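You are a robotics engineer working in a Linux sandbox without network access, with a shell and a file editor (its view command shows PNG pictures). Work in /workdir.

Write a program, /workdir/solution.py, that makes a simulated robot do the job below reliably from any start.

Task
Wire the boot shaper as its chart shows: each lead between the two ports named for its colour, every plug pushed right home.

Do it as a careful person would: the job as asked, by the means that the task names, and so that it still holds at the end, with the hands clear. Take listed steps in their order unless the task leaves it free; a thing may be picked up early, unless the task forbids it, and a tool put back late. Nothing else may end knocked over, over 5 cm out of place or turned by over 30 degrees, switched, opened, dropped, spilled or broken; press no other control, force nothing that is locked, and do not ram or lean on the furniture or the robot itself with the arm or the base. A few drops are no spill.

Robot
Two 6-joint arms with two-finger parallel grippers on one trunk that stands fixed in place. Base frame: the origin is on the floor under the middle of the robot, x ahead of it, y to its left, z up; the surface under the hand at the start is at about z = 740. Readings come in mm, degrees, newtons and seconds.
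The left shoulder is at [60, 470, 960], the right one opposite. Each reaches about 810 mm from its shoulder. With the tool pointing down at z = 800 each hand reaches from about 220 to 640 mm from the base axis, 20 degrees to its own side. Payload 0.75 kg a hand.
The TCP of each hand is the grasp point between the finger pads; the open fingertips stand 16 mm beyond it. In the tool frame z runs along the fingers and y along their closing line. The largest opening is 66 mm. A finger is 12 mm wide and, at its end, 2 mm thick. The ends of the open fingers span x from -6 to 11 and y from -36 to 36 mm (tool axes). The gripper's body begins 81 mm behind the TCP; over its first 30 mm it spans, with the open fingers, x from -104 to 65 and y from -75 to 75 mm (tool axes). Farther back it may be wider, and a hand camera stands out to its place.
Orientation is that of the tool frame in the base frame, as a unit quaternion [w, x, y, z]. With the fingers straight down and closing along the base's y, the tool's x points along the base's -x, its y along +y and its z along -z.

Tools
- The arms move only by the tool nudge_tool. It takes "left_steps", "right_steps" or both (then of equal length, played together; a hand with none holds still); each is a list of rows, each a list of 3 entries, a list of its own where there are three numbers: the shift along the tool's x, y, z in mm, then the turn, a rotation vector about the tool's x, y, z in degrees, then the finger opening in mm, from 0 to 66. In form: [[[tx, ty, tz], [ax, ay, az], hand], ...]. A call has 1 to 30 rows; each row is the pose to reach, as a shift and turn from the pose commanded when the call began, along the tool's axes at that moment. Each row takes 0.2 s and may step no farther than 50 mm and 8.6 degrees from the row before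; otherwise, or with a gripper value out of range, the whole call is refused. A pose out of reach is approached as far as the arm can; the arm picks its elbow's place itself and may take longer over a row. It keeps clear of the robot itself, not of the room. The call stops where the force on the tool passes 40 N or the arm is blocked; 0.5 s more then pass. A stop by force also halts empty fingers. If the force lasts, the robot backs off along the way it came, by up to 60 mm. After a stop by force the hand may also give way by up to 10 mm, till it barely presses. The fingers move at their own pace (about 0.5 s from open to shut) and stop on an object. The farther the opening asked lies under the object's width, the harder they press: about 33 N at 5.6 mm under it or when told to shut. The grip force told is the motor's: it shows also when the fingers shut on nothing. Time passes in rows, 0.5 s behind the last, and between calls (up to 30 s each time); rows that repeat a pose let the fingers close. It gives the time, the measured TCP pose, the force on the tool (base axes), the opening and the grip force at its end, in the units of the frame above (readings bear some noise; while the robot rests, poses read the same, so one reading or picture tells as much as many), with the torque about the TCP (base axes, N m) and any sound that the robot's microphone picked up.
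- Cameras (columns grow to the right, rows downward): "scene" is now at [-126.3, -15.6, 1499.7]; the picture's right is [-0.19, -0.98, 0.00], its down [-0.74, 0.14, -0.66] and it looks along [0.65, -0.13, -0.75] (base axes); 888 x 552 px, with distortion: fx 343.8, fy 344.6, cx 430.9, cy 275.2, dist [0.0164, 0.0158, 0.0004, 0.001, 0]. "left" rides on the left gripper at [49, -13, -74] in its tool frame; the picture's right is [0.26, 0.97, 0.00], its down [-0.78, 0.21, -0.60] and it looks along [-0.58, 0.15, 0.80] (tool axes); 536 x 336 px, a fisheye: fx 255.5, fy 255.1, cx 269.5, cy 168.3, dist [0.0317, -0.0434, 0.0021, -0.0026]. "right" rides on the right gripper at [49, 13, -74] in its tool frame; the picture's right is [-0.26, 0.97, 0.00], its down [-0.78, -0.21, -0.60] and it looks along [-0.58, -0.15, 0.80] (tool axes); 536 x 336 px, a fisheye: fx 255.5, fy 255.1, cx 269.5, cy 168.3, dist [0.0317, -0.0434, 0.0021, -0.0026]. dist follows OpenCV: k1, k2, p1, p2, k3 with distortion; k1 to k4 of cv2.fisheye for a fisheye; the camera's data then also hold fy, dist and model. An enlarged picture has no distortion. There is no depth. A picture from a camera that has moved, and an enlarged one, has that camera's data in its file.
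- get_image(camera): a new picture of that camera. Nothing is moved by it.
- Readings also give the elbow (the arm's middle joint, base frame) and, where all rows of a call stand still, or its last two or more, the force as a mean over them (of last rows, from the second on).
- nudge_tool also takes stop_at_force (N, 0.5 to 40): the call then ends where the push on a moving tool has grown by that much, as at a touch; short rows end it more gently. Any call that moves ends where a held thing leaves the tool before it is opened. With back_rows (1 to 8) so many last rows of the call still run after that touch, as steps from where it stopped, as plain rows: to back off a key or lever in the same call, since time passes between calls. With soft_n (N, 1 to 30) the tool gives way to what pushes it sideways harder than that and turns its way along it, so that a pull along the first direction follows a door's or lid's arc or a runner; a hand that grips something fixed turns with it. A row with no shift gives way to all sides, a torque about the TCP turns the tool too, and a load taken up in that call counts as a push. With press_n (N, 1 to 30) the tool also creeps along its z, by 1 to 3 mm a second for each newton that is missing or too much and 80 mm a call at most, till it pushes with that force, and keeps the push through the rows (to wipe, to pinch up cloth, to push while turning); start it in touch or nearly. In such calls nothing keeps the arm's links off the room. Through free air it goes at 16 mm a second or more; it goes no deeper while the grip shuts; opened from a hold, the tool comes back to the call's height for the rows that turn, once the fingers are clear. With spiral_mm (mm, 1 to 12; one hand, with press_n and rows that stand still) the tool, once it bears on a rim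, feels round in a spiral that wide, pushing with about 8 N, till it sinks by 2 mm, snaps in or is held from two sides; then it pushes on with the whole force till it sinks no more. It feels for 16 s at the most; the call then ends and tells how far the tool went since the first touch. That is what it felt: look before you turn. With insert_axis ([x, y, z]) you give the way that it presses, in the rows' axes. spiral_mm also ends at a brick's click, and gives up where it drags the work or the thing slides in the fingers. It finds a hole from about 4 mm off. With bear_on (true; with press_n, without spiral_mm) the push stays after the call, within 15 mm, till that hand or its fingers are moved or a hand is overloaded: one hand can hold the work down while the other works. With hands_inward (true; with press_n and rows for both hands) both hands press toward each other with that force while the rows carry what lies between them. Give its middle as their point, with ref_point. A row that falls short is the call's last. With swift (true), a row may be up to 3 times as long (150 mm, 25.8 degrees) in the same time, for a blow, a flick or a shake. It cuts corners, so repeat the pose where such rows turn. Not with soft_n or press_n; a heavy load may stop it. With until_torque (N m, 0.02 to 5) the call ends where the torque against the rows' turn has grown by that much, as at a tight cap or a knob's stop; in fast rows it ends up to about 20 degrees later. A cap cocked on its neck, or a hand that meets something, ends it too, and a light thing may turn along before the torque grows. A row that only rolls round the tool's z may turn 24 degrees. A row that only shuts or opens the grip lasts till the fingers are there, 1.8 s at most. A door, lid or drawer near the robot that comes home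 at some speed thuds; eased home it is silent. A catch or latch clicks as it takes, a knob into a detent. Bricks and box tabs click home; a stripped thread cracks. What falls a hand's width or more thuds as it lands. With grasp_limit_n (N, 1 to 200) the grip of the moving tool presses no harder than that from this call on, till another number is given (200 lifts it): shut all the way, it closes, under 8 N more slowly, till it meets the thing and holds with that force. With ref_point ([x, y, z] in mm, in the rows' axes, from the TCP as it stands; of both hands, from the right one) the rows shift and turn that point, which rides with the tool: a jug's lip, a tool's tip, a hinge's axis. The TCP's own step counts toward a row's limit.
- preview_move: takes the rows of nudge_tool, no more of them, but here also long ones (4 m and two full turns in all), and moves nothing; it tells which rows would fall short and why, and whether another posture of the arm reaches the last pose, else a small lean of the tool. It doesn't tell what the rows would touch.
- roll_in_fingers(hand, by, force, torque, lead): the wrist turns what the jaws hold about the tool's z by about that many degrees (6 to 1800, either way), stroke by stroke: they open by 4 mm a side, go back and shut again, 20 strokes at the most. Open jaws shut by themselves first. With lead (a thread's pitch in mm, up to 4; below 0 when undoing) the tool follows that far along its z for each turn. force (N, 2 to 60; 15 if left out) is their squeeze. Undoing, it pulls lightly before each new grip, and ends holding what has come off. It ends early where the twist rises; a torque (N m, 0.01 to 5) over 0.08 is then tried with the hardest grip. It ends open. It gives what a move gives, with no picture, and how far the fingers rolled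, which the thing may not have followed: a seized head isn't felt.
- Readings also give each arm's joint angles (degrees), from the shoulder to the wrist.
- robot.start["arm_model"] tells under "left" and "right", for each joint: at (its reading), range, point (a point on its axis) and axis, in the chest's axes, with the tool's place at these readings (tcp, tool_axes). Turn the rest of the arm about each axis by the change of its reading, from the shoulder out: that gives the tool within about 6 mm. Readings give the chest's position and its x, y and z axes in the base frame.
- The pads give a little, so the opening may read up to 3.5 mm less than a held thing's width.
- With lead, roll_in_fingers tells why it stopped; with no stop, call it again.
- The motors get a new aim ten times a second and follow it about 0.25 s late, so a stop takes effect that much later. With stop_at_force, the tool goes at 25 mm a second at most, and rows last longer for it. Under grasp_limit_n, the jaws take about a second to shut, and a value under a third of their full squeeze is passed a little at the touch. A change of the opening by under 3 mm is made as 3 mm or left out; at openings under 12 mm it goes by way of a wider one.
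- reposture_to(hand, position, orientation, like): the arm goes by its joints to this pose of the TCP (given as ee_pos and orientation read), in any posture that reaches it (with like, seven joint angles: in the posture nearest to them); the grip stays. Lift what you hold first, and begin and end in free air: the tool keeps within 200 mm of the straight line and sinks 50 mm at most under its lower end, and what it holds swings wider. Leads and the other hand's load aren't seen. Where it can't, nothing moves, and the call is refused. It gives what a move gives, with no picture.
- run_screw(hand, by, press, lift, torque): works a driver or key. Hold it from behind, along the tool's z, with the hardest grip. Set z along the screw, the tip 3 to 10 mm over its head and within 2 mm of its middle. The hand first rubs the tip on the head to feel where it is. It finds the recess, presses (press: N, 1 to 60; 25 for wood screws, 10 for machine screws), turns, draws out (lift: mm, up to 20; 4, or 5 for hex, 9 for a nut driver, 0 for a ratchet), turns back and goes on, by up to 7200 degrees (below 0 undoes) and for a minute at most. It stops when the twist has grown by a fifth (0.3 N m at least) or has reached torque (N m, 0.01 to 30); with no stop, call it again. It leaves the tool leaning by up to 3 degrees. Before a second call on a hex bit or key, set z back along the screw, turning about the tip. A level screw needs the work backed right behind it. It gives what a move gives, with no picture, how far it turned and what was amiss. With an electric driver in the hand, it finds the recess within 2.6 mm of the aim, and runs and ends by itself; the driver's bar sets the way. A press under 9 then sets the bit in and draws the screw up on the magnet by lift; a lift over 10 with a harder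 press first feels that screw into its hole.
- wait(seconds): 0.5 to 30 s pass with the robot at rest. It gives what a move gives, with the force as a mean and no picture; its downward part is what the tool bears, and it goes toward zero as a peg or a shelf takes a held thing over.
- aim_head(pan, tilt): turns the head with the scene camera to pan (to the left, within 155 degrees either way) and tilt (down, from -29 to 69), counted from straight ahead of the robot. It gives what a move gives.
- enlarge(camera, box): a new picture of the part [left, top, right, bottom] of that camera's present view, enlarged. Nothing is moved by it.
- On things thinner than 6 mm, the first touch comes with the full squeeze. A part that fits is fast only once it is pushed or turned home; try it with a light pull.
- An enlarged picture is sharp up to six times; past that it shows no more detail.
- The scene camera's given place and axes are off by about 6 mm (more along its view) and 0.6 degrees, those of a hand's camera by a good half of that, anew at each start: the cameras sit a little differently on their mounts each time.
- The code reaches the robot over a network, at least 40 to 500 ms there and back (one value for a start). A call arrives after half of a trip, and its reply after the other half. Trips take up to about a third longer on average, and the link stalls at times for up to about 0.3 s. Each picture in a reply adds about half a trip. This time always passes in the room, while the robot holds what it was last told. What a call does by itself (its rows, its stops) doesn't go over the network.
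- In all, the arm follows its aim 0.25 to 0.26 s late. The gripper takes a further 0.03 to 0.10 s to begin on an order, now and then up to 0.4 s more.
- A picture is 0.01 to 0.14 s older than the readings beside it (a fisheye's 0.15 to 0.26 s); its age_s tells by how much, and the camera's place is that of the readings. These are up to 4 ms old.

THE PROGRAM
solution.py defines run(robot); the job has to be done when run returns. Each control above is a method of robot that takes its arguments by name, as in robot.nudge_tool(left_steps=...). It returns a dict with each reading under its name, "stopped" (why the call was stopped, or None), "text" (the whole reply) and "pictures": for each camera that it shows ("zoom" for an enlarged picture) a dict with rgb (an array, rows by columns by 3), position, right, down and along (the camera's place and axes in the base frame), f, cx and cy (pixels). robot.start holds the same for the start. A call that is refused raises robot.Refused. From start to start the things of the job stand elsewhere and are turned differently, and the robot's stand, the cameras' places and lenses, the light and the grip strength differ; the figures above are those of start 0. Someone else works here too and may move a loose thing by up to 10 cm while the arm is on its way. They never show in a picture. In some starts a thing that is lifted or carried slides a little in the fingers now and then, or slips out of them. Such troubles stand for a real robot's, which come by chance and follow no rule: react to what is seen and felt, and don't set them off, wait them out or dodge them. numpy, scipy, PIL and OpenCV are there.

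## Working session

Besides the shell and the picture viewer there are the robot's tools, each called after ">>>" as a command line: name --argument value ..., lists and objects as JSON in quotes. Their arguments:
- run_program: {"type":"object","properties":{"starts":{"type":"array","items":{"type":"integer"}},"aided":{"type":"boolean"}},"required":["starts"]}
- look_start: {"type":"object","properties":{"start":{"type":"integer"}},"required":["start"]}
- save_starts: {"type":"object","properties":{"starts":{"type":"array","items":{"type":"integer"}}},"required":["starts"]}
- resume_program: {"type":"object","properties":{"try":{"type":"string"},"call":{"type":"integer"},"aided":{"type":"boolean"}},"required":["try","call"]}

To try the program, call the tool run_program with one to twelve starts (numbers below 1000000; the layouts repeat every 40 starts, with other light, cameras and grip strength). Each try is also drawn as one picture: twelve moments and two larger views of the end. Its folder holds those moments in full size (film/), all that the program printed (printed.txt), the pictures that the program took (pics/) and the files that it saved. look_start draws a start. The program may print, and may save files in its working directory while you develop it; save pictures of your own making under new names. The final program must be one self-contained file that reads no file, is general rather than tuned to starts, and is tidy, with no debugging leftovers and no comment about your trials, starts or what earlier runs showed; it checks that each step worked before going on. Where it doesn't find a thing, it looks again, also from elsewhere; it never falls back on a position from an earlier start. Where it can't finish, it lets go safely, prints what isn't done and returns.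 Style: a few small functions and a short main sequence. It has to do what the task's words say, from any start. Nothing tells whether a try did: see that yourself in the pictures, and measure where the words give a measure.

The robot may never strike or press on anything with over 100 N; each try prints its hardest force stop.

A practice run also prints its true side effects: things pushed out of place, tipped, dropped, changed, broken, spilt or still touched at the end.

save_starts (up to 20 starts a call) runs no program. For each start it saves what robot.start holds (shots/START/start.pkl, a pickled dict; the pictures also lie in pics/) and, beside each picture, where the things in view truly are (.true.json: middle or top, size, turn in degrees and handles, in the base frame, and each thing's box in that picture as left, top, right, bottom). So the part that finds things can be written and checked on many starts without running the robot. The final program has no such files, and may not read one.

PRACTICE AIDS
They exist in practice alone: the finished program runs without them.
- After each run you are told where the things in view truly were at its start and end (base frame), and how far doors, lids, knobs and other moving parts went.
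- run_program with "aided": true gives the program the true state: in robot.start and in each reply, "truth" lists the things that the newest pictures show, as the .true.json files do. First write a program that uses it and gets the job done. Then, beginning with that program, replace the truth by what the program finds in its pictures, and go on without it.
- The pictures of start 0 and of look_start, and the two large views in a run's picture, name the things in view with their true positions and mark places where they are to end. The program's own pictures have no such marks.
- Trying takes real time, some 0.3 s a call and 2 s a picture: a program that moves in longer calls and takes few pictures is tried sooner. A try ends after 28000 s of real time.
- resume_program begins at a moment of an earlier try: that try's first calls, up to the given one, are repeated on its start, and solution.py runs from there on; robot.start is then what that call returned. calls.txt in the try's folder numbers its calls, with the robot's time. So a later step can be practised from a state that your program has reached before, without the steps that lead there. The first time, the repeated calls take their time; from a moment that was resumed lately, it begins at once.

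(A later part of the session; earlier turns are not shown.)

View /workdir/tmp/b.png

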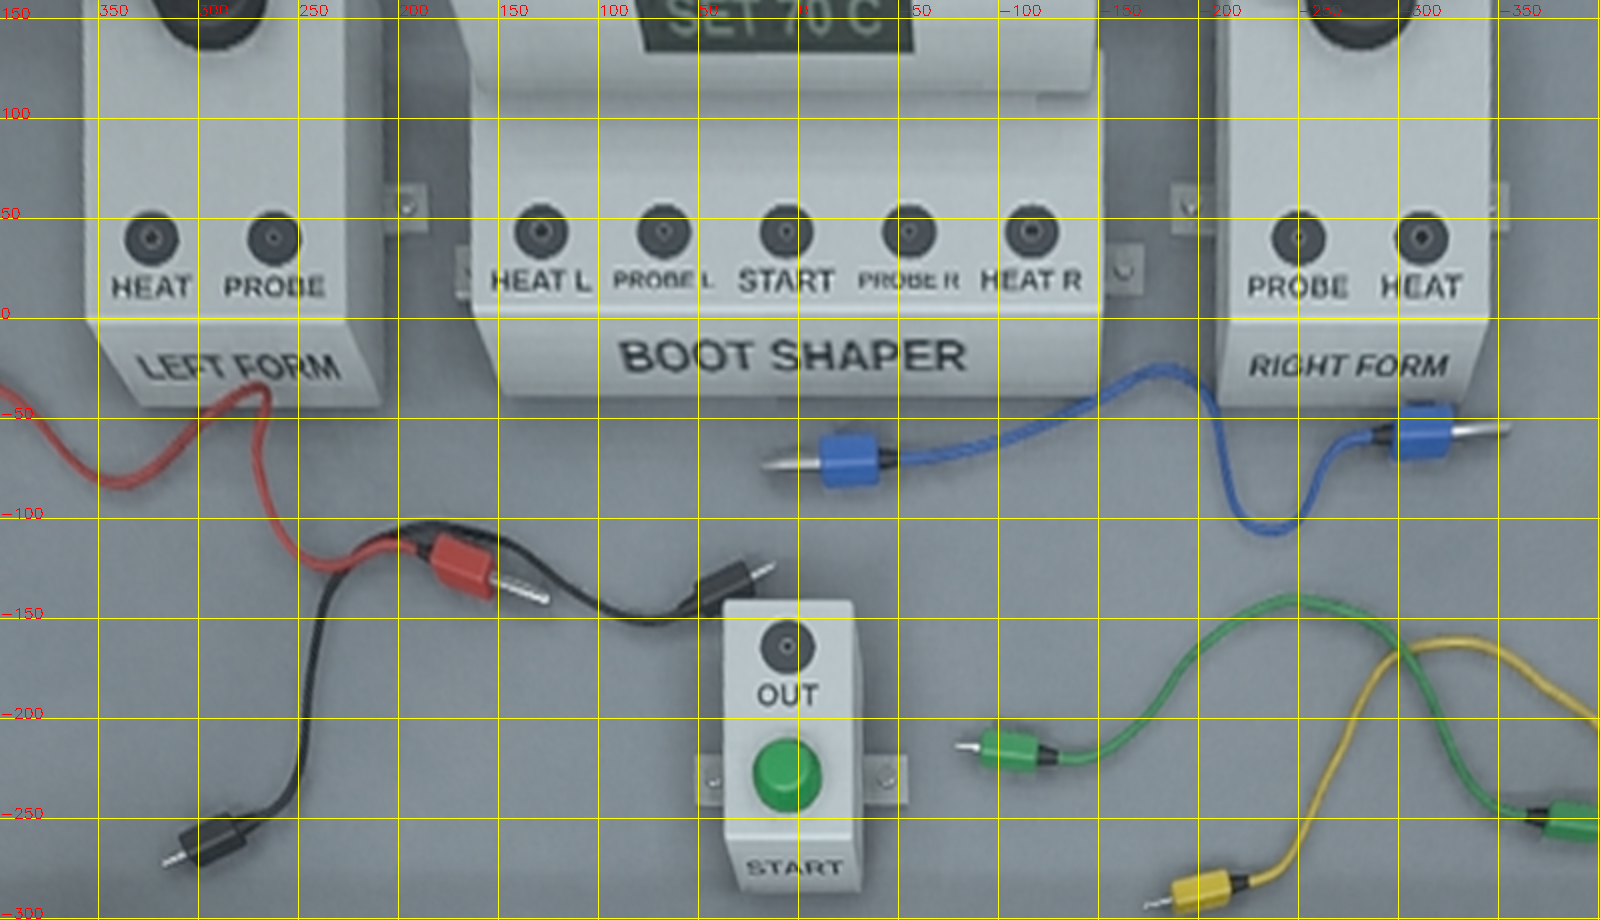

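View /workdir/tmp/a.png

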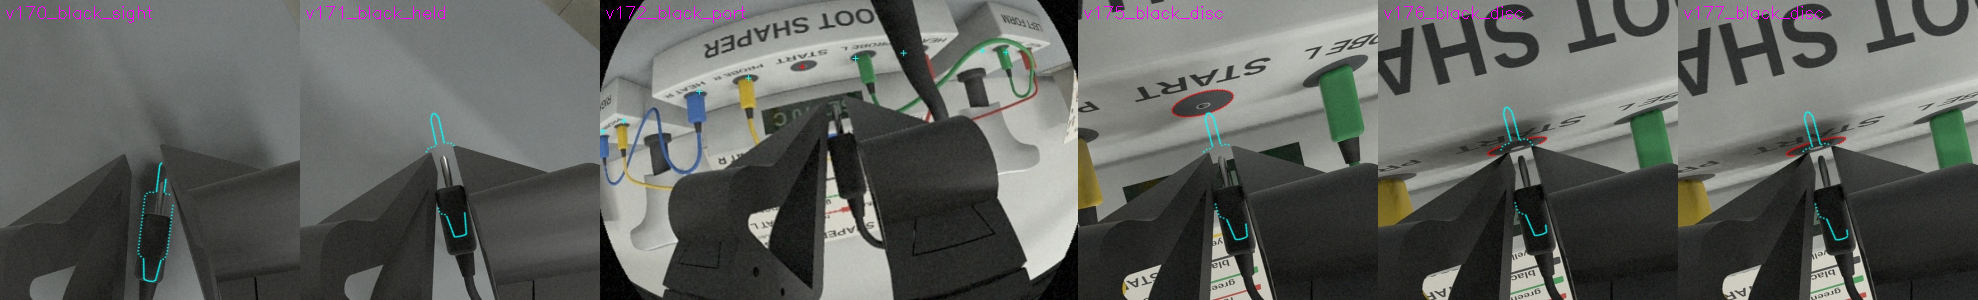

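```bash
cd /workdir && ls && wc -l src/* && cat build.sh
```

```text
build.sh
dev
mk.sh
mont.py
pics
runs
shots
solution.py
src
start0
stats.py
tmp
   97 src/10_geometry.py
  159 src/20_fit.py
  159 src/30_seeing.py
  185 src/40_arm.py
  178 src/50_cell.py
  227 src/60_plan.py
  180 src/70_act.py
   90 src/90_main.py
 1275 total
#!/bin/bash
# ./build.sh        -> clean solution.py ;  ./build.sh log [extra files] -> with dev logging
cd /workdir
if [ "$1" = log ]; then shift; cat src/*.py dev/log.py "$@" > solution.py; else cat src/*.py > solution.py; fi
python -c "import ast;ast.parse(open('solution.py').read())" && wc -l solution.py
```

```bash
cd /workdir && cat src/10* src/20* src/30*
```

```text
"""Wires the boot shaper: five leads, ten plugs, each pushed home in the port that the chart names.

Lengths are in mm. The rig's frame has its origin on the bench under the controller's START port.
A plug's frame has its origin in the middle of its body, x along the pin and z out of its upper face.
"""
from collections import namedtuple
from functools import cache
from itertools import pairwise, product

import cv2
import numpy as np
from scipy import ndimage
from scipy.spatial.transform import Rotation

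BENCH = 740.0
DECK = 43.0
UP = np.array([0.0, 0.0, 1.0])
HANDS = ("left", "right")

PORTS = {"LEFT FORM HEAT": (-3, 293), "LEFT FORM PROBE": (-3, 237), "HEAT L": (0, 113), "PROBE L": (0, 56.5),
         "START": (0, 0), "PROBE R": (0, -56.5), "HEAT R": (0, -113), "RIGHT FORM PROBE": (-3, -237),
         "RIGHT FORM HEAT": (-3, -293), "START SWITCH OUT": (-190, 0)}
CHART = {"red": ("LEFT FORM HEAT", "HEAT L"), "blue": ("RIGHT FORM HEAT", "HEAT R"),
         "yellow": ("RIGHT FORM PROBE", "PROBE R"), "green": ("LEFT FORM PROBE", "PROBE L"),
         "black": ("START SWITCH OUT", "START")}
WIDTH = {"red": 15.0, "blue": 15.0, "green": 12.0, "yellow": 12.0, "black": 12.0}
PIN = {"red": 30.0, "blue": 30.0, "green": 14.0, "yellow": 14.0, "black": 14.0}
HALF_BODY = 14.0
DISC_RADIUS = 12.5

# The rig's solid parts as (x from, x to, y from, y to, height): controller, its display, the chart, the switch and
# its button; then on either side a form's base, its boot and the end of the bench, where other things are kept.
SOLIDS = [(-37, 85, -145, 145, 41), (60, 90, -145, 145, 90), (165, 300, -215, 215, 330), (-280, -169, -30, 30, 41),
          (-266, -224, -21, 21, 68)]
SOLIDS += [(x0, x1, *sorted((side * y0, side * y1)), top) for side in (-1, 1)
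           for x0, x1, y0, y1, top in ((-41, 149, 204, 325, 41), (62, 155, 205, 420, 245), (-400, 300, 540, 900, 130))]
BUTTON = (-245, 0, 62)
PLATFORM_EDGE, PLATFORM_TOP = 190.0, 845.0


# ---------------------------------------------------------------- geometry

def unit(v):
    return np.asarray(v, float) / np.linalg.norm(v)


def turn(vector):
    """Rotation matrix of a rotation vector in degrees."""
    return Rotation.from_rotvec(np.asarray(vector, float), degrees=True).as_matrix()


def turn_vector(R):
    return Rotation.from_matrix(R).as_rotvec(degrees=True)


def angle(a, b):
    return np.degrees(np.arccos(np.clip(unit(a) @ unit(b), -1, 1)))


def heading(degrees):
    return np.array([np.cos(np.radians(degrees)), np.sin(np.radians(degrees)), 0.0])


def axes(x, z):
    """The frame with this x axis whose z axis comes nearest to z."""
    x = unit(x)
    y = unit(np.cross(z, x))
    return np.column_stack([x, y, np.cross(x, y)])


class Pose:
    def __init__(self, p=(0, 0, 0), R=np.eye(3)):
        self.p, self.R = np.array(p, float), np.array(R, float)

    def __call__(self, points):
        return self.p + np.asarray(points, float) @ self.R.T

    def __matmul__(self, other):
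        return Pose(self(other.p), self.R @ other.R)

    @property
    def inv(self):
        return Pose(-self.p @ self.R, self.R.T)

    def shifted(self, by):
        return Pose(self.p + by, self.R)


def level(pose):
    """The pose of a plug laid flat."""
    return Pose(pose.p, axes(pose.R[:, 0] * [1, 1, 0], UP))


def clearance(points, boxes):
    """How far each point stays outside all boxes, which are given as pairs of corners."""
    points = np.asarray(points)[..., None, :]
    return np.maximum(boxes[:, 0] - points, points - boxes[:, 1]).max(-1).min(-1)


# ---------------------------------------------------------------- pictures and outline fitting

class View:
    """A picture with its camera."""

    def __init__(self, picture, shift=0.0):
        u, _, v = np.linalg.svd(np.column_stack([picture["right"], picture["down"], picture["along"]]))
        self.pose = Pose(picture["position"], u @ v).shifted(shift)
        self.rgb = np.asarray(picture["rgb"], np.float32)
        self.f = np.array([picture["f"], picture.get("fy", picture["f"])])
        self.centre = np.array([picture["cx"], picture["cy"]])
        self.dist = np.asarray(picture.get("dist", np.zeros(5)), float)
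        self.fisheye = picture.get("model") == "fisheye"

    def project(self, points):
        c = self.pose.inv(points)
        k = self.dist
        if self.fisheye:
            r = np.hypot(c[..., 0], c[..., 1]) + 1e-9
            a = np.minimum(np.arctan2(r, c[..., 2]), 1.5)
            xy = c[..., :2] * (a * np.polyval(np.r_[k[3::-1], 1], a * a) / r)[..., None]
        else:
            xy = c[..., :2] / np.maximum(c[..., 2:], 1e-3)
            x, y = xy[..., 0], xy[..., 1]
            r2 = x * x + y * y
            tangential = np.stack([2 * k[2] * x * y + k[3] * (r2 + 2 * x * x), k[2] * (r2 + 2 * y * y) + 2 * k[3] * x * y], -1)
            xy = xy * np.polyval([k[4], k[1], k[0], 1], r2)[..., None] + tangential
        return xy * self.f + self.centre

    def shows(self, uv, margin=1):
        size = np.array(self.rgb.shape[1::-1])
        return np.all((uv >= margin) & (uv <= size - 1 - margin), -1)

    def sample(self, uv):
        uv = np.clip(uv, -10, 5000).astype(np.float32)
        return cv2.remap(self.rgb, uv[..., 0], uv[..., 1], cv2.INTER_CUBIC, borderMode=cv2.BORDER_REPLICATE).clip(0, 255)


def tint(rgb, colour):
    """How much of this colour the pixels have, in grey levels."""
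    r, g, b = np.moveaxis(rgb, -1, 0)
    return {"red": r - np.maximum(g, b) - np.maximum(g - b, 0), "green": g - np.maximum(r, b),
            "blue": b - np.maximum(r, g), "yellow": np.minimum(r, g) - b, "black": -(r + g + b) / 3}[colour]


def lathe(*profile):
    a = np.linspace(0, 2 * np.pi, 32, endpoint=False)
    return np.array([(x, r * np.cos(t), r * np.sin(t)) for x, r in profile for t in a])


def plug_shape(colour):
    """Convex parts of a plug, each with the colour that tells it from its ground (None for metal)."""
    corner, half, tip = 2.5, WIDTH[colour] / 2, HALF_BODY + PIN[colour]
    ball = np.array([unit(v) for v in product((0, 0.3, 0.6, 1), repeat=3) if max(v) == 1]) * corner
    body = np.vstack([(ball + np.array([HALF_BODY, half, half]) - corner) * s for s in product((-1, 1), repeat=3)])
    radius, blunt = (3.15, 1.7) if PIN[colour] > 20 else (1.7, 0.7)
    return [(body, colour), (lathe((HALF_BODY, radius), (tip - 2, radius), (tip, blunt)), None),
            (lathe((-HALF_BODY, 4.0), (-HALF_BODY - 10, 2.6)), "black")]


def finger_shape(gap, length=30.0):
    """The last stretch of both fingers in the tool's frame."""
    wedge = [(3.2 + s * (5.1 + flare * d), gap / 2 + y + swell * d, 16 - d) for s in (-1, 1) for d in (0, length)
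             for y, flare, swell in ((0.0, 0.31, 0.07), (3.3, 0.18, 0.5))]
    return [(np.array(wedge) * [1, s, 1], "black") for s in (-1, 1)]


DISC = [(lathe((0, DISC_RADIUS), (0, DISC_RADIUS))[:32] @ turn([0, 90, 0]).T, "black")]


def hull(view, points):
    uv = view.project(points).astype(np.float32)
    order = cv2.convexHull(uv, clockwise=False, returnPoints=False).ravel()
    return order, uv[order]


def outline(view, shape, pose, hiding=()):
    """Points on the shape's visible outline (shape's frame), their normals in the picture and their parts."""
    hulls = [hull(view, pose(part)) for part, _ in shape]
    covers = [uv for _, uv in hulls] + [hull(view, part)[1] for part in hiding]
    rows = []
    for k, (order, uv) in enumerate(hulls):
        corners = shape[k][0][np.r_[order, order[0]]]
        sides = np.roll(uv, -1, 0) - uv
        length = np.linalg.norm(sides, axis=1) + 1e-9
        ends = np.r_[0, np.cumsum(length)]
        for s in np.linspace(0, ends[-1], 110, endpoint=False):
            i = np.searchsorted(ends, s, side="right") - 1
            t = (s - ends[i]) / length[i]
            at = uv[i] + t * sides[i]
            if all(cv2.pointPolygonTest(c, (float(at[0]), float(at[1])), True) < -1.5 for j, c in enumerate(covers) if j != k):
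                rows.append(np.r_[corners[i] + t * (corners[i + 1] - corners[i]), sides[i, ::-1] * [1, -1] / length[i], k])
    rows = np.array(rows).reshape(-1, 6)
    rows = rows[view.shows(view.project(pose(rows[:, :3])), 3)]
    return rows[:, :3], rows[:, 3:5], rows[:, 5].astype(int)


def edge_profiles(view, uv, normals, colours, offsets):
    """Edge strength, 0 to 1, along each normal."""
    along = normals[:, ::-1] * [1, -1]
    line = uv[:, None] + offsets[:, None] * normals[:, None]
    rgb = sum(view.sample(line + s * along[:, None]) for s in (-1.5, 0, 1.5)) / 3
    level = ndimage.gaussian_filter1d(rgb.max(2), 4, axis=1) + 25
    slope = np.zeros(line.shape[:2])
    for colour in set(colours):
        rows = np.array([c == colour for c in colours])
        fall = -ndimage.gaussian_filter1d(tint(rgb[rows], colour or "black"), 1.6, axis=1, order=1)
        slope[rows] = np.maximum(fall, 0) if colour else np.abs(fall)
    slope /= level
    return slope / (ndimage.maximum_filter1d(slope, 9, axis=1) + 0.008)


def moved(pose, step):
    return pose @ Pose(step[:3], turn(step[3:]))


def fit(view, shape, guess, spread, hiding=(), keep=None):
    """Moves the shape, within about spread (shifts and turns in its frame), onto the picture's edges.

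    Returns its pose and, for each part, the share of its outline that lies on an edge.
    """
    spread = np.asarray(spread, float)
    state, shares = np.zeros(6), np.zeros(len(shape))
    random = np.random.default_rng(0)
    for starts, reach, blurs in ((150, 70, (8, 5, 3, 2, 1.2)), (20, 16, (3, 2, 1.2)), (1, 8, (1.2, 0.8))):
        pose = moved(guess, state * spread)
        points, normals, parts = outline(view, shape, pose, hiding)
        if keep is not None:
            kept = keep(points)
            points, normals, parts = points[kept], normals[kept], parts[kept]
        if len(points) < 12:
            return guess, np.zeros(len(shape))
        uv = view.project(pose(points))
        J = np.column_stack([((view.project(moved(guess, (state + 0.01 * e) * spread)(points)) - uv) * normals).sum(1) * 100
                             for e in np.eye(6)])
        offsets = np.arange(-reach, reach + 0.1, 0.5)
        strength = edge_profiles(view, uv, normals, [shape[k][1] for k in parts], offsets)
        index = np.arange(len(points))
        steps = random.normal(size=(starts, 6)) * random.random((starts, 1)) * (1.3 if reach > 20 else 0.2)
        steps[0] = 0

        def cell(steps):
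            return np.clip(np.round((steps @ J.T + reach) * 2).astype(int), 0, len(offsets) - 1)

        for blur in blurs:
            mass = ndimage.gaussian_filter1d(strength ** 3, 2 * blur, axis=1, mode="constant") + 1e-6
            aim = ndimage.gaussian_filter1d(strength ** 3 * offsets, 2 * blur, axis=1, mode="constant") / mass
            for _ in range(5):
                at = cell(steps)
                weight = mass[index, at] / blur
                normal = np.einsum("sk,ki,kj->sij", weight, J, J, optimize=True) + np.eye(6)
                steps = np.linalg.solve(normal, ((weight * aim[index, at]) @ J - state)[..., None])[..., 0]
        found = ndimage.maximum_filter1d(strength, 3, axis=1)[index, cell(steps)]
        best = np.argmax((found ** 2).sum(1) - 1.5 * ((state + steps) ** 2).sum(1))
        state = state + steps[best]
        shares = np.array([(found[best][parts == k] > 0.5).sum() / max((parts == k).sum(), 1) for k in range(len(shape))])
    return moved(guess, state * spread), shares


# ---------------------------------------------------------------- finding the rig, the plugs and the cables

WEIGHTS = np.array([2, 1, 1])


def match_rig(view, guess, spread, ports, samples=20000):
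    """Searches round guess for the rig's pose that lays these ports on dark discs.

    Returns the pose and each disc's contrast. The search turns the rig about the first port.
    """
    grey = np.log(ndimage.gaussian_filter(view.rgb.mean(2), 0.7) + 8)
    middles = np.array([(*PORTS[name], DECK) for name in ports])
    rings = np.array([radius * heading(a) for radius in (8, 17) for a in range(0, 360, 60)])
    points = (middles[:, None] - middles[0] + rings).reshape(-1, 3)
    pivot, random = guess @ Pose(middles[0]), np.random.default_rng(0)
    states = random.normal(size=(samples, 6))
    for stir in (0.15, 0.08, 0.04, 0.02, 0.0):
        steps = states * spread
        uv = view.project(pivot(steps[:, None, :3] + points @ turn(steps[:, 3:]).transpose(0, 2, 1)))
        seen = ndimage.map_coordinates(grey, [uv[..., 1], uv[..., 0]], order=1, mode="nearest")
        inner, outer = np.moveaxis(np.sort(seen.reshape(len(states), -1, 2, 6)), 2, 0)
        contrast = (outer[..., 1:4].mean(-1) - inner[..., 3:].mean(-1)) * (outer[..., 1] > inner[..., 4])
        contrast *= view.shows(uv).reshape(len(states), -1, 12).all(-1)
        best = np.argsort(0.02 * (states ** 2).sum(1) - np.tanh(2 * contrast).sum(1))[:100]
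        found = moved(pivot, steps[best[0]]) @ Pose(-middles[0]), contrast[best[0]]
        states = np.vstack([states[best], np.repeat(states[best], 30, 0) + stir * random.normal(size=(3000, 6))])
    return found


def strength(rgb, colour):
    """How plainly each pixel has this colour, whatever the light."""
    top = rgb.max(-1) + 20
    return -0.6 * np.log(top) - np.ptp(rgb, axis=-1) / top if colour == "black" else tint(rgb, colour) / top


def plane(low, high, z):
    """A level grid of points, a millimetre apart, with x down its rows."""
    x, y = np.meshgrid(np.arange(low[0], high[0]), np.arange(low[1], high[1]), indexing="ij")
    return np.dstack([x, y, np.full(x.shape, z)])


def top_view(view, grid):
    return ndimage.gaussian_filter(view.sample(view.project(grid)), (1, 1, 0))


def spot_plugs(view, colour, grid):
    """Scores and poses of what looks like a plug of this colour lying in the grid's plane, the likeliest first."""
    rgb = top_view(view, grid)
    paint, dark = strength(rgb, colour), strength(rgb, "black")
    paint = np.maximum(paint - np.median(paint), 0)
    core = cv2.erode(paint, cv2.getStructuringElement(cv2.MORPH_ELLIPSE, (8, 8)))
    core = ndimage.gaussian_filter(core - ndimage.grey_opening(core, 27), 2.5)
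    peaks = np.argwhere((core == ndimage.maximum_filter(core, 15)) & (core > 0.06))
    shifts = np.array(list(product(range(-6, 7, 2), repeat=2)))
    turns = np.array([turn(UP * a)[:2, :2].T for a in range(0, 360, 6)])
    flank, spots = WIDTH[colour] / 2 + 7, []

    def probe(image, xs, ys):
        at = (peak + shifts)[:, None, None] + np.array(list(product(xs, ys)), float) @ turns
        return ndimage.map_coordinates(image, np.moveaxis(at, -1, 0), order=1, mode="nearest")

    for peak in peaks:
        body = probe(paint, (-10, -4, 4, 10), (-3.5, 0, 3.5))
        sides = [np.median(probe(paint, (-12, 0, 12), (s * flank,)), -1) for s in (-1, 1)]
        ground = (sides[0] + sides[1] + probe(paint, (21,), (-5, 5)).mean(-1)) / 3
        relief = probe(dark, (-18, -21), (0,)).mean(-1) - probe(dark, (18, 21), (-2, 2)).mean(-1)
        cable = probe(paint, (-29,), (-4, -2, 0, 2, 4)).max(-1) - probe(paint, (31,), (-4, -2, 0, 2, 4)).max(-1)
        score = ((body.mean(-1) + body.min(-1)) / 2 - ground) * (1 + np.clip(relief, -0.3, 0.3) + cable)
        i, j = np.unravel_index(score.argmax(), score.shape)
        spots.append((score[i, j], Pose(grid[0, 0] + (*(peak + shifts[i]), 0), turn(UP * 6 * j))))
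    spots.sort(key=lambda spot: -spot[0])
    return [(score, pose) for k, (score, pose) in enumerate(spots)
            if score > 0.15 and all(np.linalg.norm(pose.p - other.p) > (30 if score < 0.6 * better else 16) for better, other in spots[:k])]


def seek(view, shape, guesses, hiding, radius):
    """Slides the shape's outline at each guess over the picture; returns the poses that match, the best first."""
    rgb = cv2.pyrDown(view.rgb)
    clear = np.ones(rgb.shape[:2], np.float32)
    for part in hiding:
        cv2.fillConvexPoly(clear, (hull(view, part)[1] / 2).astype(np.int32), 0)
    fields = []
    for _, colour in shape:
        paint = strength(rgb, colour or "black")
        fall = -ndimage.gaussian_filter(paint, 1, (0, 1)) - 1j * ndimage.gaussian_filter(paint, 1, (1, 0))
        fall *= cv2.erode(clear, np.ones((5, 5))) / (np.abs(fall) + 0.02)
        fields.append(np.pad(fall if colour else fall ** 2, radius))
    found = []
    for guess in guesses:
        points, normals, parts = outline(view, shape, guess)
        score = np.zeros((2 * radius + 1, 2 * radius + 1))
        for (u, v), normal, k in zip((view.project(guess(points)) / 2).astype(int), normals @ (1, -1j), parts):
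            window = fields[k][v:v + 2 * radius + 1, u:u + 2 * radius + 1]
            score += (window * normal).real if shape[k][1] else 0.7 * (window * normal ** 2).real
        shift = 2 * (np.array(np.unravel_index(score.argmax(), score.shape))[::-1] - radius)
        depth = view.pose.inv(guess.p)[2]
        found.append((score.max(), guess.shifted(view.pose.R[:, :2] @ (shift * depth / view.f))))
    return [pose for _, pose in sorted(found, key=lambda match: -match[0])]


def likeness(view, colour, pose, hiding=()):
    """How well the body and the strain relief stand out from their ground, and how plainly the cable leaves at the back."""
    points, normals, parts = outline(view, plug_shape(colour), pose, hiding)
    step = 1.2 * view.f[0] / np.linalg.norm(pose.p - view.pose.p)
    if (parts == 0).sum() < 20:
        return np.zeros(3)
    rgb = view.sample(view.project(pose(points))[:, None] + step * np.array([[-1], [1]]) * normals[:, None])
    body, relief = (np.tanh(np.maximum(-np.diff(strength(rgb, name))[parts == k], 0) / 0.12).sum() / max((parts == k).sum(), 1)
                    for k, name in ((0, colour), (2, "black")))
    probes = np.array([(19, 0, 1), (21, 0, 1), (23, 0, 1), *((32, y, 0) for y in range(-4, 5, 2))])
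    ends = view.sample(view.project(pose([probes * (-1, 1, 1), probes])))
    back, front = strength(ends[:, :3], "black").mean(1) + strength(ends[:, 3:], colour).max(1)
    return np.array([body, relief, np.tanh((back - front) / 0.5)])


def sight(view, colour, guess, hiding=(), depths=(0,), radius=14):
    """The pose of a lying plug that the picture shows round about guess, and its likeness."""
    shape, ray = plug_shape(colour), unit(guess.p - view.pose.p)
    guesses = [guess.shifted(depth * ray) @ Pose(R=about(2, yaw)) for depth in depths for yaw in range(-18, 19, 6)]
    starts = seek(view, shape, guesses, hiding, radius)
    if len(depths) > 1:
        fits = [fit(view, shape, start, (3, 2, 4, 2, 4, 4), hiding) for start in starts[:3]]
    else:
        fits = [(start, np.zeros(3)) for start in starts]
    rated = [(pose, likeness(view, colour, pose, hiding), shares) for pose, shares in fits]
    return max(rated, key=lambda found: (found[1] + found[2]) @ WEIGHTS)[:2]


def cable_maps(rgb, bare):
    """For each colour, a top view in which the stretches of its cable are numbered. Black counts on the bare bench only."""
    paints = np.array([strength(rgb, colour) for colour in CHART])
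    paints = np.maximum(paints - np.median(paints, (1, 2), keepdims=True), 0)
    maps = {}
    for colour, paint in zip(CHART, paints):
        ridge = paint - ndimage.grey_opening(paint, 11)
        cable = (ridge > 0.11) & (paint == paints.max(0)) & (paint > 0.55 * ndimage.maximum_filter(paints.max(0), 7))
        stretches = ndimage.label(cable & bare if colour == "black" else cable, np.ones((3, 3)))[0]
        maps[colour] = np.where(np.bincount(stretches.ravel())[stretches] > (350 if colour == "black" else 60), stretches, 0)
    return maps


def lies_over(upper, lower):
    """Whether one cable runs through a break in the other."""
    broken = ndimage.maximum_filter(lower, 19) > ndimage.minimum_filter(np.where(lower, lower, lower.max()), 19)
    return (broken & (upper > 0)).sum() > 25


def cable_poses(points):
    """Poses along the fairly straight parts of a cable, which is given as points."""
    poses = []
    for point in points[::7]:
        near = points[np.linalg.norm(points - point, axis=1) < 12]
        if len(near) > 40 and all(np.linalg.norm(point - pose.p) > 10 for pose in poses):
            variances, ways = np.linalg.eigh(np.cov(near.T))
            if variances[2] > 9 * variances[1]:
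                poses.append(Pose(near.mean(0), axes(ways[:, 2], UP)))
    return poses
```

```bash
cd /workdir && cat src/40* src/50*
```

```text
# ---------------------------------------------------------------- the arms

SHOULDERS = {"left": np.array([60.0, 470.0, 960.0]), "right": np.array([60.0, -470.0, 960.0])}
UPPER_ARM, FOREARM, HAND_LENGTH = np.array([59.55, 0.0, 300.0]), 300.0, 199.8
JOINT_RANGES = np.array([(-170, 170), (-95, 66), (25, 160), (-168, 168), (14, 118), (-168, 168)])
JOINT_PLAY = np.array([0.14, 1.1, 0.35, 0.12, 0.2, 0.12])
JOINT_STIFFNESS = np.array([3.0, 3.3, 6.5, 1.3, 2.2, 1.0])  # N m to a degree


def about(axis, degrees):
    c, s, R = np.cos(np.radians(degrees)), np.sin(np.radians(degrees)), np.eye(3)
    i, j = (axis + 1) % 3, (axis + 2) % 3
    R[i, i], R[i, j], R[j, i], R[j, j] = c, -s, s, c
    return R


def forward(hand, q):
    upper = about(2, q[0]) @ about(1, q[1])
    fore = upper @ about(1, q[2] - 90)
    R = fore @ about(0, q[3]) @ about(1, q[4]) @ about(0, q[5]) @ about(1, 90)
    return Pose(SHOULDERS[hand] + upper @ UPPER_ARM + FOREARM * fore[:, 0] + HAND_LENGTH * R[:, 2], R)


def inverse(hand, pose):
    """Joint angles for a tool pose, elbow up and wrist bent one way; None out of reach."""
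    x, y, z = pose.p - HAND_LENGTH * pose.R[:, 2] - SHOULDERS[hand]
    out, upper = np.hypot(x, y), np.linalg.norm(UPPER_ARM)
    span = np.hypot(out, z)
    cosine = (upper ** 2 + span ** 2 - FOREARM ** 2) / (2 * upper * span)
    if abs(cosine) > 1:
        return None
    lean = np.arctan2(out, z) - np.arccos(cosine)
    waist, shoulder, fore = np.degrees([np.arctan2(y, x), lean - np.arctan2(UPPER_ARM[0], UPPER_ARM[2]),
                                        np.arctan2(out - upper * np.sin(lean), z - upper * np.cos(lean))])
    M = (about(2, waist) @ about(1, fore - 90)).T @ pose.R @ about(1, -90)
    wrist = np.degrees([np.arctan2(M[1, 0], -M[2, 0]), np.arccos(np.clip(M[0, 0], -1, 1)), np.arctan2(M[0, 1], M[0, 2])])
    return np.r_[waist, shoulder, fore - shoulder, wrist]


def between(a, b, t):
    return Pose(a.p + t * (b.p - a.p), a.R @ turn(t * turn_vector(a.R.T @ b.R)))


def rows_between(hand, a, b, step):
    """Joint angles from a to b, so close that the tool goes at most step mm and 8 degrees each time."""
    for count in range(1, 400):
        rows = np.linspace(a, b, count + 1)
        poses = (forward(hand, q) for q in rows)
        if all(np.linalg.norm(n.p - m.p) < step and np.trace(m.R.T @ n.R) > 2.981 for m, n in pairwise(poses)):
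            break
    return list(rows[1:])


def levers(hand, q):
    """How far the TCP goes for a degree of each joint."""
    return np.array([forward(hand, q + 0.01 * e).p - forward(hand, q).p for e in np.eye(6)]) * 100


def reach(hand, q, point):
    """These joint angles with the wrist's kept and the others changed to bring the TCP to the point."""
    for _ in range(4):
        J = levers(hand, q)[:3]
        q = q + np.r_[np.linalg.solve(J @ J.T + 0.3 * np.eye(3), J @ (point - forward(hand, q).p)), 0, 0, 0]
        q = np.clip(q, *JOINT_RANGES.T)
    return q


def route_over(hand, a, b, height):
    """Joint angles that lift the TCP to this height, take it straight across as the wrist turns, and lower it."""
    start, end = forward(hand, a).p, forward(hand, b).p
    knots = np.array([(*start, 0), (*start[:2], max(start[2], height), 0), (*end[:2], max(end[2], height), 1), (*end, 1)])
    scale = np.r_[np.full(3, 1 / 25), np.abs(b - a).max() / 6]
    rows = [row for m, n in pairwise(knots) for row in np.linspace(m, n, int(np.linalg.norm((n - m) * scale) + 1.99))[1:]]
    return [reach(hand, a + row[3] * (b - a), row[:3]) for row in rows[:-1]] + [b]


class Trouble(Exception):
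    """A step did not work."""


class Arm:
    """One arm. Its joints sag and trail their commands, so each move leads them by what was last seen of that."""

    def __init__(self, robot, hand):
        self.robot, self.hand, self.snapped, self.aim_known = robot, hand, False, True
        self.read(robot.start)
        self.aim, self.opening = self.joints, self.gap
        self.sag, self.camera_error = np.zeros(6), np.zeros(3)

    def read(self, reply):
        w, x, y, z = reply[self.hand + "_orientation"]
        self.pose = Pose(reply[self.hand + "_ee_pos"], Rotation.from_quat([x, y, z, w]).as_matrix())
        self.joints = inverse(self.hand, self.pose)
        self.gap = reply[self.hand + "_finger_gap"]
        self.snapped |= "snap" in reply["text"]
        self.reply = reply

    def solve(self, pose):
        joints = inverse(self.hand, pose)
        if joints is None:
            raise Trouble(f"out of the {self.hand} arm's reach")
        return joints

    def command(self, aims, step=40.0, **options):
        """Plays joint commands in rows of at most step mm. False if a call was stopped."""
        rows = [row for a, b in zip([self.aim, *aims], aims) for row in rows_between(self.hand, a, b, step)]
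        rows += rows[-1:] * 2
        for first in range(0, len(rows), 30):
            origin = forward(self.hand, self.aim).inv
            poses = [origin @ forward(self.hand, q) for q in rows[first:first + 30]]
            steps = [[pose.p.tolist(), turn_vector(pose.R).tolist(), float(self.opening)] for pose in poses]
            self.read(self.robot.nudge_tool(**{self.hand + "_steps": steps}, **options))
            if self.reply["stopped"]:
                self.aim = self.joints
                if "row's line" in self.reply["text"] and len(aims) > 1:
                    a, b = (forward(self.hand, q).p for q in aims[-2:])
                    self.aim = aims[-2] + (aims[-1] - aims[-2]) * ((self.pose.p - a) @ (b - a)) / ((b - a) @ (b - a))
                    self.aim_known = False
                return False
            self.aim = rows[first:first + 30][-1]
        return True

    def follow(self, route, step=40.0, free=True, **options):
        """Moves through these joint angles. In free air it must get there; otherwise it may end at a touch."""
        aims, play = [], np.clip(self.aim - self.joints - self.sag, -1.5 * JOINT_PLAY - 0.1, 1.5 * JOINT_PLAY + 0.1)
        for last, q in pairwise([self.joints, *route]):
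            moving = np.abs(q - last) > 0.06
            play = np.where(moving, np.sign(q - last) * JOINT_PLAY, play)
            aims.append(q + self.sag + play)
        through = self.command(aims, step, **options)
        if free:
            if not through or np.linalg.norm(self.pose.p - forward(self.hand, route[-1]).p) > 35:
                raise Trouble(f"the {self.hand} arm was held up: {self.reply['stopped']}")
            if self.aim_known:
                self.sag = np.clip(self.sag + 0.7 * moving * (route[-1] - self.joints), -2.5, 2.5)
            else:
                self.aim, self.aim_known = self.aim + self.joints - route[-1], True

    def glide(self, goal, step=20.0, **options):
        """Moves the tool straight to goal."""
        count = int(max(np.linalg.norm(goal.p - self.pose.p) / step, np.linalg.norm(turn_vector(self.pose.R.T @ goal.R)) / 5)) + 1
        self.follow([self.solve(between(self.pose, goal, t)) for t in np.linspace(0, 1, count + 1)[1:]], **options)

    def touch_down(self, pose):
        """Lowers the tool through this pose until it meets the bench; a stop well above it is tried once more."""
        for _ in range(2):
            self.glide(pose.shifted(-20 * UP), step=5, free=False, stop_at_force=7)
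            if self.pose.p[2] < pose.p[2] + 5:
                break

    def push(self, pose, force):
        """Bears for a second on what is at this pose, leading each joint by what it yields to its share of the force."""
        rest = self.solve(pose)
        torques = np.degrees(levers(self.hand, rest) @ force) / 1000
        lead = torques / JOINT_STIFFNESS + JOINT_PLAY * np.tanh(3 * torques)
        self.command([rest + self.sag + lead] * 5 + [rest + self.sag], step=15.0)

    def settle(self, pose):
        """Commands the pose outright, which is close by, so that the command is known again."""
        like = self.reply[self.hand + "_joint angles"]
        orientation = np.roll(Rotation.from_matrix(pose.R).as_quat(), 1).tolist()
        self.read(self.robot.reposture_to(hand=self.hand, position=pose.p.tolist(), orientation=orientation, like=like))
        self.aim, self.aim_known = self.solve(pose), True

    def grip(self, opening):
        self.opening = opening
        self.command([self.aim])

    def look(self, box=(150, 0, 390, 260)):
        """This part of the hand camera's view, enlarged; without a box, all of it."""
        reply = self.robot.enlarge(camera=self.hand, box=list(box)) if box else self.robot.get_image(camera=self.hand)
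        self.snapped |= "snap" in reply["text"]
        return View(reply["pictures"]["zoom" if box else self.hand], -self.pose.R @ self.camera_error)

    def fingers(self):
        return [self.pose(part) for part, _ in finger_shape(self.gap, 50.0)]

    def calibrate(self):
        """Finds how the camera sits, from where it shows the open fingertips."""
        view, shape = self.look((70, 0, 470, 250)), finger_shape(self.gap)
        tries = [fit(view, shape, self.pose @ Pose(shift), (3, 3, 3, 0.3, 0.3, 0.3), keep=lambda points: points[:, 2] > -12)
                 for shift in (np.zeros(3), *4 * np.eye(3), *-4 * np.eye(3))]
        self.camera_error = self.pose.inv(max(tries, key=lambda found: found[1].sum())[0].p)


# ---------------------------------------------------------------- what is known of the bench

AHEAD = Pose((540, 50, BENCH))


def hand_points(opening):
    """Points all over the hand, in the tool's frame, and the extra room that each should have."""
    fingers = [(3 + sx * (5 + 0.35 * d), sy * (opening / 2 + y), 16 - d) for d in (0, 10, 22, 36, 50, 70)
               for y in (0, 3 + min(0.45 * d, 20)) for sx in (-1, 1) for sy in (-1, 1)]
    rail, mount = ((-24, 24), (-76, 76), (-100, -74)), ((-112, -20), (-23, 23), (-135, -92))
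    camera, wrist = ((42, 66), (-26, 26), (-96, -70)), ((-32, 32), (-32, 32), (-210, -100))
    body = [point for block in (rail, mount, camera, wrist)
            for point in product(*(np.linspace(a, b, (b - a) // 33 + 2) for a, b in block))]
    return np.array(fingers + body), np.r_[np.zeros(len(fingers)), np.full(len(body), 5.0)]


def parking(hand):
    return Pose((300, np.sign(SHOULDERS[hand][1]) * 440, 1040), axes((-1, 0, 0), -UP))


def ray_gap(view, a, b):
    """How far point b lies from the line of sight to point a."""
    return np.linalg.norm(np.cross(unit(a - view.pose.p), b - view.pose.p))


def at_height(view, points, z):
    """Where the lines of sight to these points have this height."""
    return points + (view.pose.p - points) * (z - points[..., 2:]) / (view.pose.p[2] - points[..., 2:])


class Cell:
    """The arms, the rig, the ports whose plugs are home, and the plugs and cables last seen lying about."""

    def __init__(self, robot):
        self.robot = robot
        self.arms = {hand: Arm(robot, hand) for hand in HANDS}
        self.rig, self.wide, self.view = AHEAD, None, None
        self.shift, self.shifts = np.zeros(3), []
        self.home, self.loose, self.cables = set(), {}, {}
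        self.tries, self.misses, self.failures = dict.fromkeys(CHART, 0), [], []

    def port(self, name):
        return self.rig @ Pose((*PORTS[name], DECK))

    def open_ports(self, colour):
        return [name for name in CHART[colour] if name not in self.home]

    def anchor(self, colour):
        """Where the lead is already fast, or None."""
        return next((self.port(name).p for name in CHART[colour] if name in self.home), None)

    def room(self, points):
        """How far each point stays off the rig, the plugs in it and the robot's platform."""
        posts = [(x - 8, x + 8, y - 8, y + 8, DECK + 55) for name, (x, y) in PORTS.items() if name in self.home]
        boxes = np.array([((x0, y0, -99), (x1, y1, top)) for x0, x1, y0, y1, top in SOLIDS + posts])
        platform = np.maximum(points[..., 0] - PLATFORM_EDGE, points[..., 2] - PLATFORM_TOP)
        return np.minimum(clearance(self.rig.inv(points), boxes), platform)

    def bench(self, z):
        """A grid over the part of the bench where the leads can be."""
        x, y = self.rig.p[:2].round()
        return plane((max(PLATFORM_EDGE - 30, x - 330), y - 540), (x + 110, y + 540), z)

    def travel(self, arm, goal, load=None):
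        """Takes the tool to goal over the obstacles; with a load, whose far end is this point, as low as it can."""
        points = np.vstack([hand_points(arm.opening)[0], np.zeros(3) if load is None else load])

        def cost(height):
            rooms = np.array([self.room(forward(arm.hand, q)(points)).min() for q in routes[height]])
            return 3 * (np.maximum(25 - rooms, 0) ** 2).sum() + height

        heights = range(920 if load is None else 840, 1030, 25)
        routes = {height: route_over(arm.hand, arm.joints, arm.solve(goal), height) for height in heights}
        arm.follow(routes[min(routes, key=cost)], step=45.0)

    def park(self, arm):
        pose = parking(arm.hand)
        if np.linalg.norm(arm.pose.p - pose.p) > 30:
            sag = arm.sag
            self.travel(arm, pose)
            arm.settle(pose)
            arm.sag = sag

    def clear(self):
        for arm in self.arms.values():
            self.park(arm)

    def prepare(self):
        self.clear()
        for arm in self.arms.values():
            arm.calibrate()
        self.find_rig()

    def enlarge(self, low, high):
        """The head camera's view between these corners."""
        box = np.r_[np.maximum(low, 0), np.minimum(high, self.wide.rgb.shape[1::-1])].astype(int).tolist()
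        return View(self.robot.enlarge(camera="scene", box=box)["pictures"]["zoom"], self.shift)

    def find_rig(self):
        for pan, tilt in ((0, 55), (-12, 48), (12, 48)):
            self.robot.aim_head(pan=pan, tilt=tilt)
            self.wide = View(self.robot.get_image(camera="scene")["pictures"]["scene"])
            names = sorted(PORTS, key=lambda name: name != "START")
            self.rig, contrasts = match_rig(self.wide, AHEAD, (60, 100, 0, 0, 0, 3), names)
            if (contrasts > 0.2).sum() >= 7:
                return
        raise Trouble("the boot shaper was not found")

    def survey(self):
        """Looks over the bench from the head, whose view is shifted to agree with what the hands have seen so far."""
        self.clear()
        if self.shifts:
            change = np.median(self.shifts, 0) * (1, 1, 0) - self.shift
            self.shift, self.rig, self.wide.pose = self.shift + change, self.rig.shifted(change), self.wide.pose.shifted(change)
        corners = self.wide.project([(x, self.rig.p[1] + y, BENCH) for x in (PLATFORM_EDGE, self.rig.p[0] + 110) for y in (-560, 560)])
        first, self.view = self.view is None, self.enlarge(corners.min(0), corners.max(0))
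        if first:
            self.rig = match_rig(self.view, self.rig, (4, 4, 0, 0, 0, 1), list(PORTS))[0]
        self.loose = {colour: self.candidates(self.view, colour)[:len(self.open_ports(colour))] for colour in CHART}
        self.cables = self.trace(self.view, self.bench(BENCH + 2))

    def trace(self, view, grid, hiding=()):
        """The maps of the cables over this grid."""
        coarse = grid[::4, ::4]
        bare = np.minimum(self.room(coarse), self.room(at_height(view, coarse, BENCH + 35))) > 10
        for part in hiding:
            corners = hull(view, part)[1]
            bare &= [[cv2.pointPolygonTest(corners, uv, True) < -20 for uv in row] for row in view.project(coarse).tolist()]
        return cable_maps(top_view(view, grid), bare.repeat(4, 0).repeat(4, 1)[:grid.shape[0], :grid.shape[1]])

    def missed(self, colour, pose, within):
        """How often a hand has failed to see a plug here that points this way, give or take so many degrees."""
        return sum(name == colour and np.linalg.norm(pose.p - other.p) < 15 and angle(pose.R[:, 0], other.R[:, 0]) <= within
                   for name, other in self.misses)

    def candidates(self, view, colour):
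        """What looks like a loose plug of this colour in a picture of the bench, the likeliest first."""
        if not self.open_ports(colour):
            return []
        fixed = [(self.port(name)((0, 0, z)), 18) for name in self.home for z in (5, 20, 35)]
        fixed += [(self.port(name).p, 16) for name in PORTS if colour == "black"] + [(self.rig(BUTTON), 26)]
        found = []
        for score, pose in spot_plugs(view, colour, self.bench(BENCH + WIDTH[colour] / 2)):
            on_deck = Pose(at_height(view, pose.p, pose.p[2] + DECK), pose.R)
            if self.room(on_deck.p - 12 * UP) < -2 and on_deck.p[0] > PLATFORM_EDGE:
                pose = on_deck
            if self.room(pose.p) > -4 and all(ray_gap(view, pose.p, point) > radius for point, radius in fixed):
                found.append((score * 0.7 ** self.missed(colour, pose, 180), pose))
        return [pose for score, pose in sorted(found, key=lambda spot: -spot[0]) if score > 0.25]

    def confirm(self, colour, view=None):
        """Keeps those candidates that prove to be plugs, in the given picture or else in close-ups from the head."""
        plugs = []
        for guess in self.candidates(view or self.view, colour)[:5]:
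            middle = self.wide.project(guess.p)
            close = view or self.enlarge(middle - (74, 46), middle + (74, 46))
            sightings = [sight(close, colour, guess @ Pose(R=about(2, yaw))) for yaw in (0, 180)]
            score, pose = max(((rating @ WEIGHTS * (rating[0] > 0.72) - 0.4 * self.missed(colour, pose, 45), pose)
                               for pose, rating in sightings), key=lambda found: found[0])
            if score > 2.7 and all(np.linalg.norm(pose.p - plug.p) > 12 for plug in plugs):
                plugs.append(Pose(at_height(close, pose.p, guess.p[2]), pose.R))
            if len(plugs) == len(self.open_ports(colour)):
                break
        self.loose[colour] = plugs

    def search(self, colour):
        """Looks with the hands' cameras where the platform and the switch hide the bench from the head."""
        side = np.sign(sum(PORTS[name][1] for name in CHART[colour]) or 1)
        for y in side * np.array([400, 200, -200, -400]):
            arm = self.arms["left" if y > 0 else "right"]
            self.travel(arm, Pose((300, y, 930), axes((0, np.sign(y), 0), -UP)))
            self.confirm(colour, arm.look((90, 0, 450, 230)))
            if abs(y) < 300:
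                self.park(arm)
            if self.loose[colour]:
                break
```

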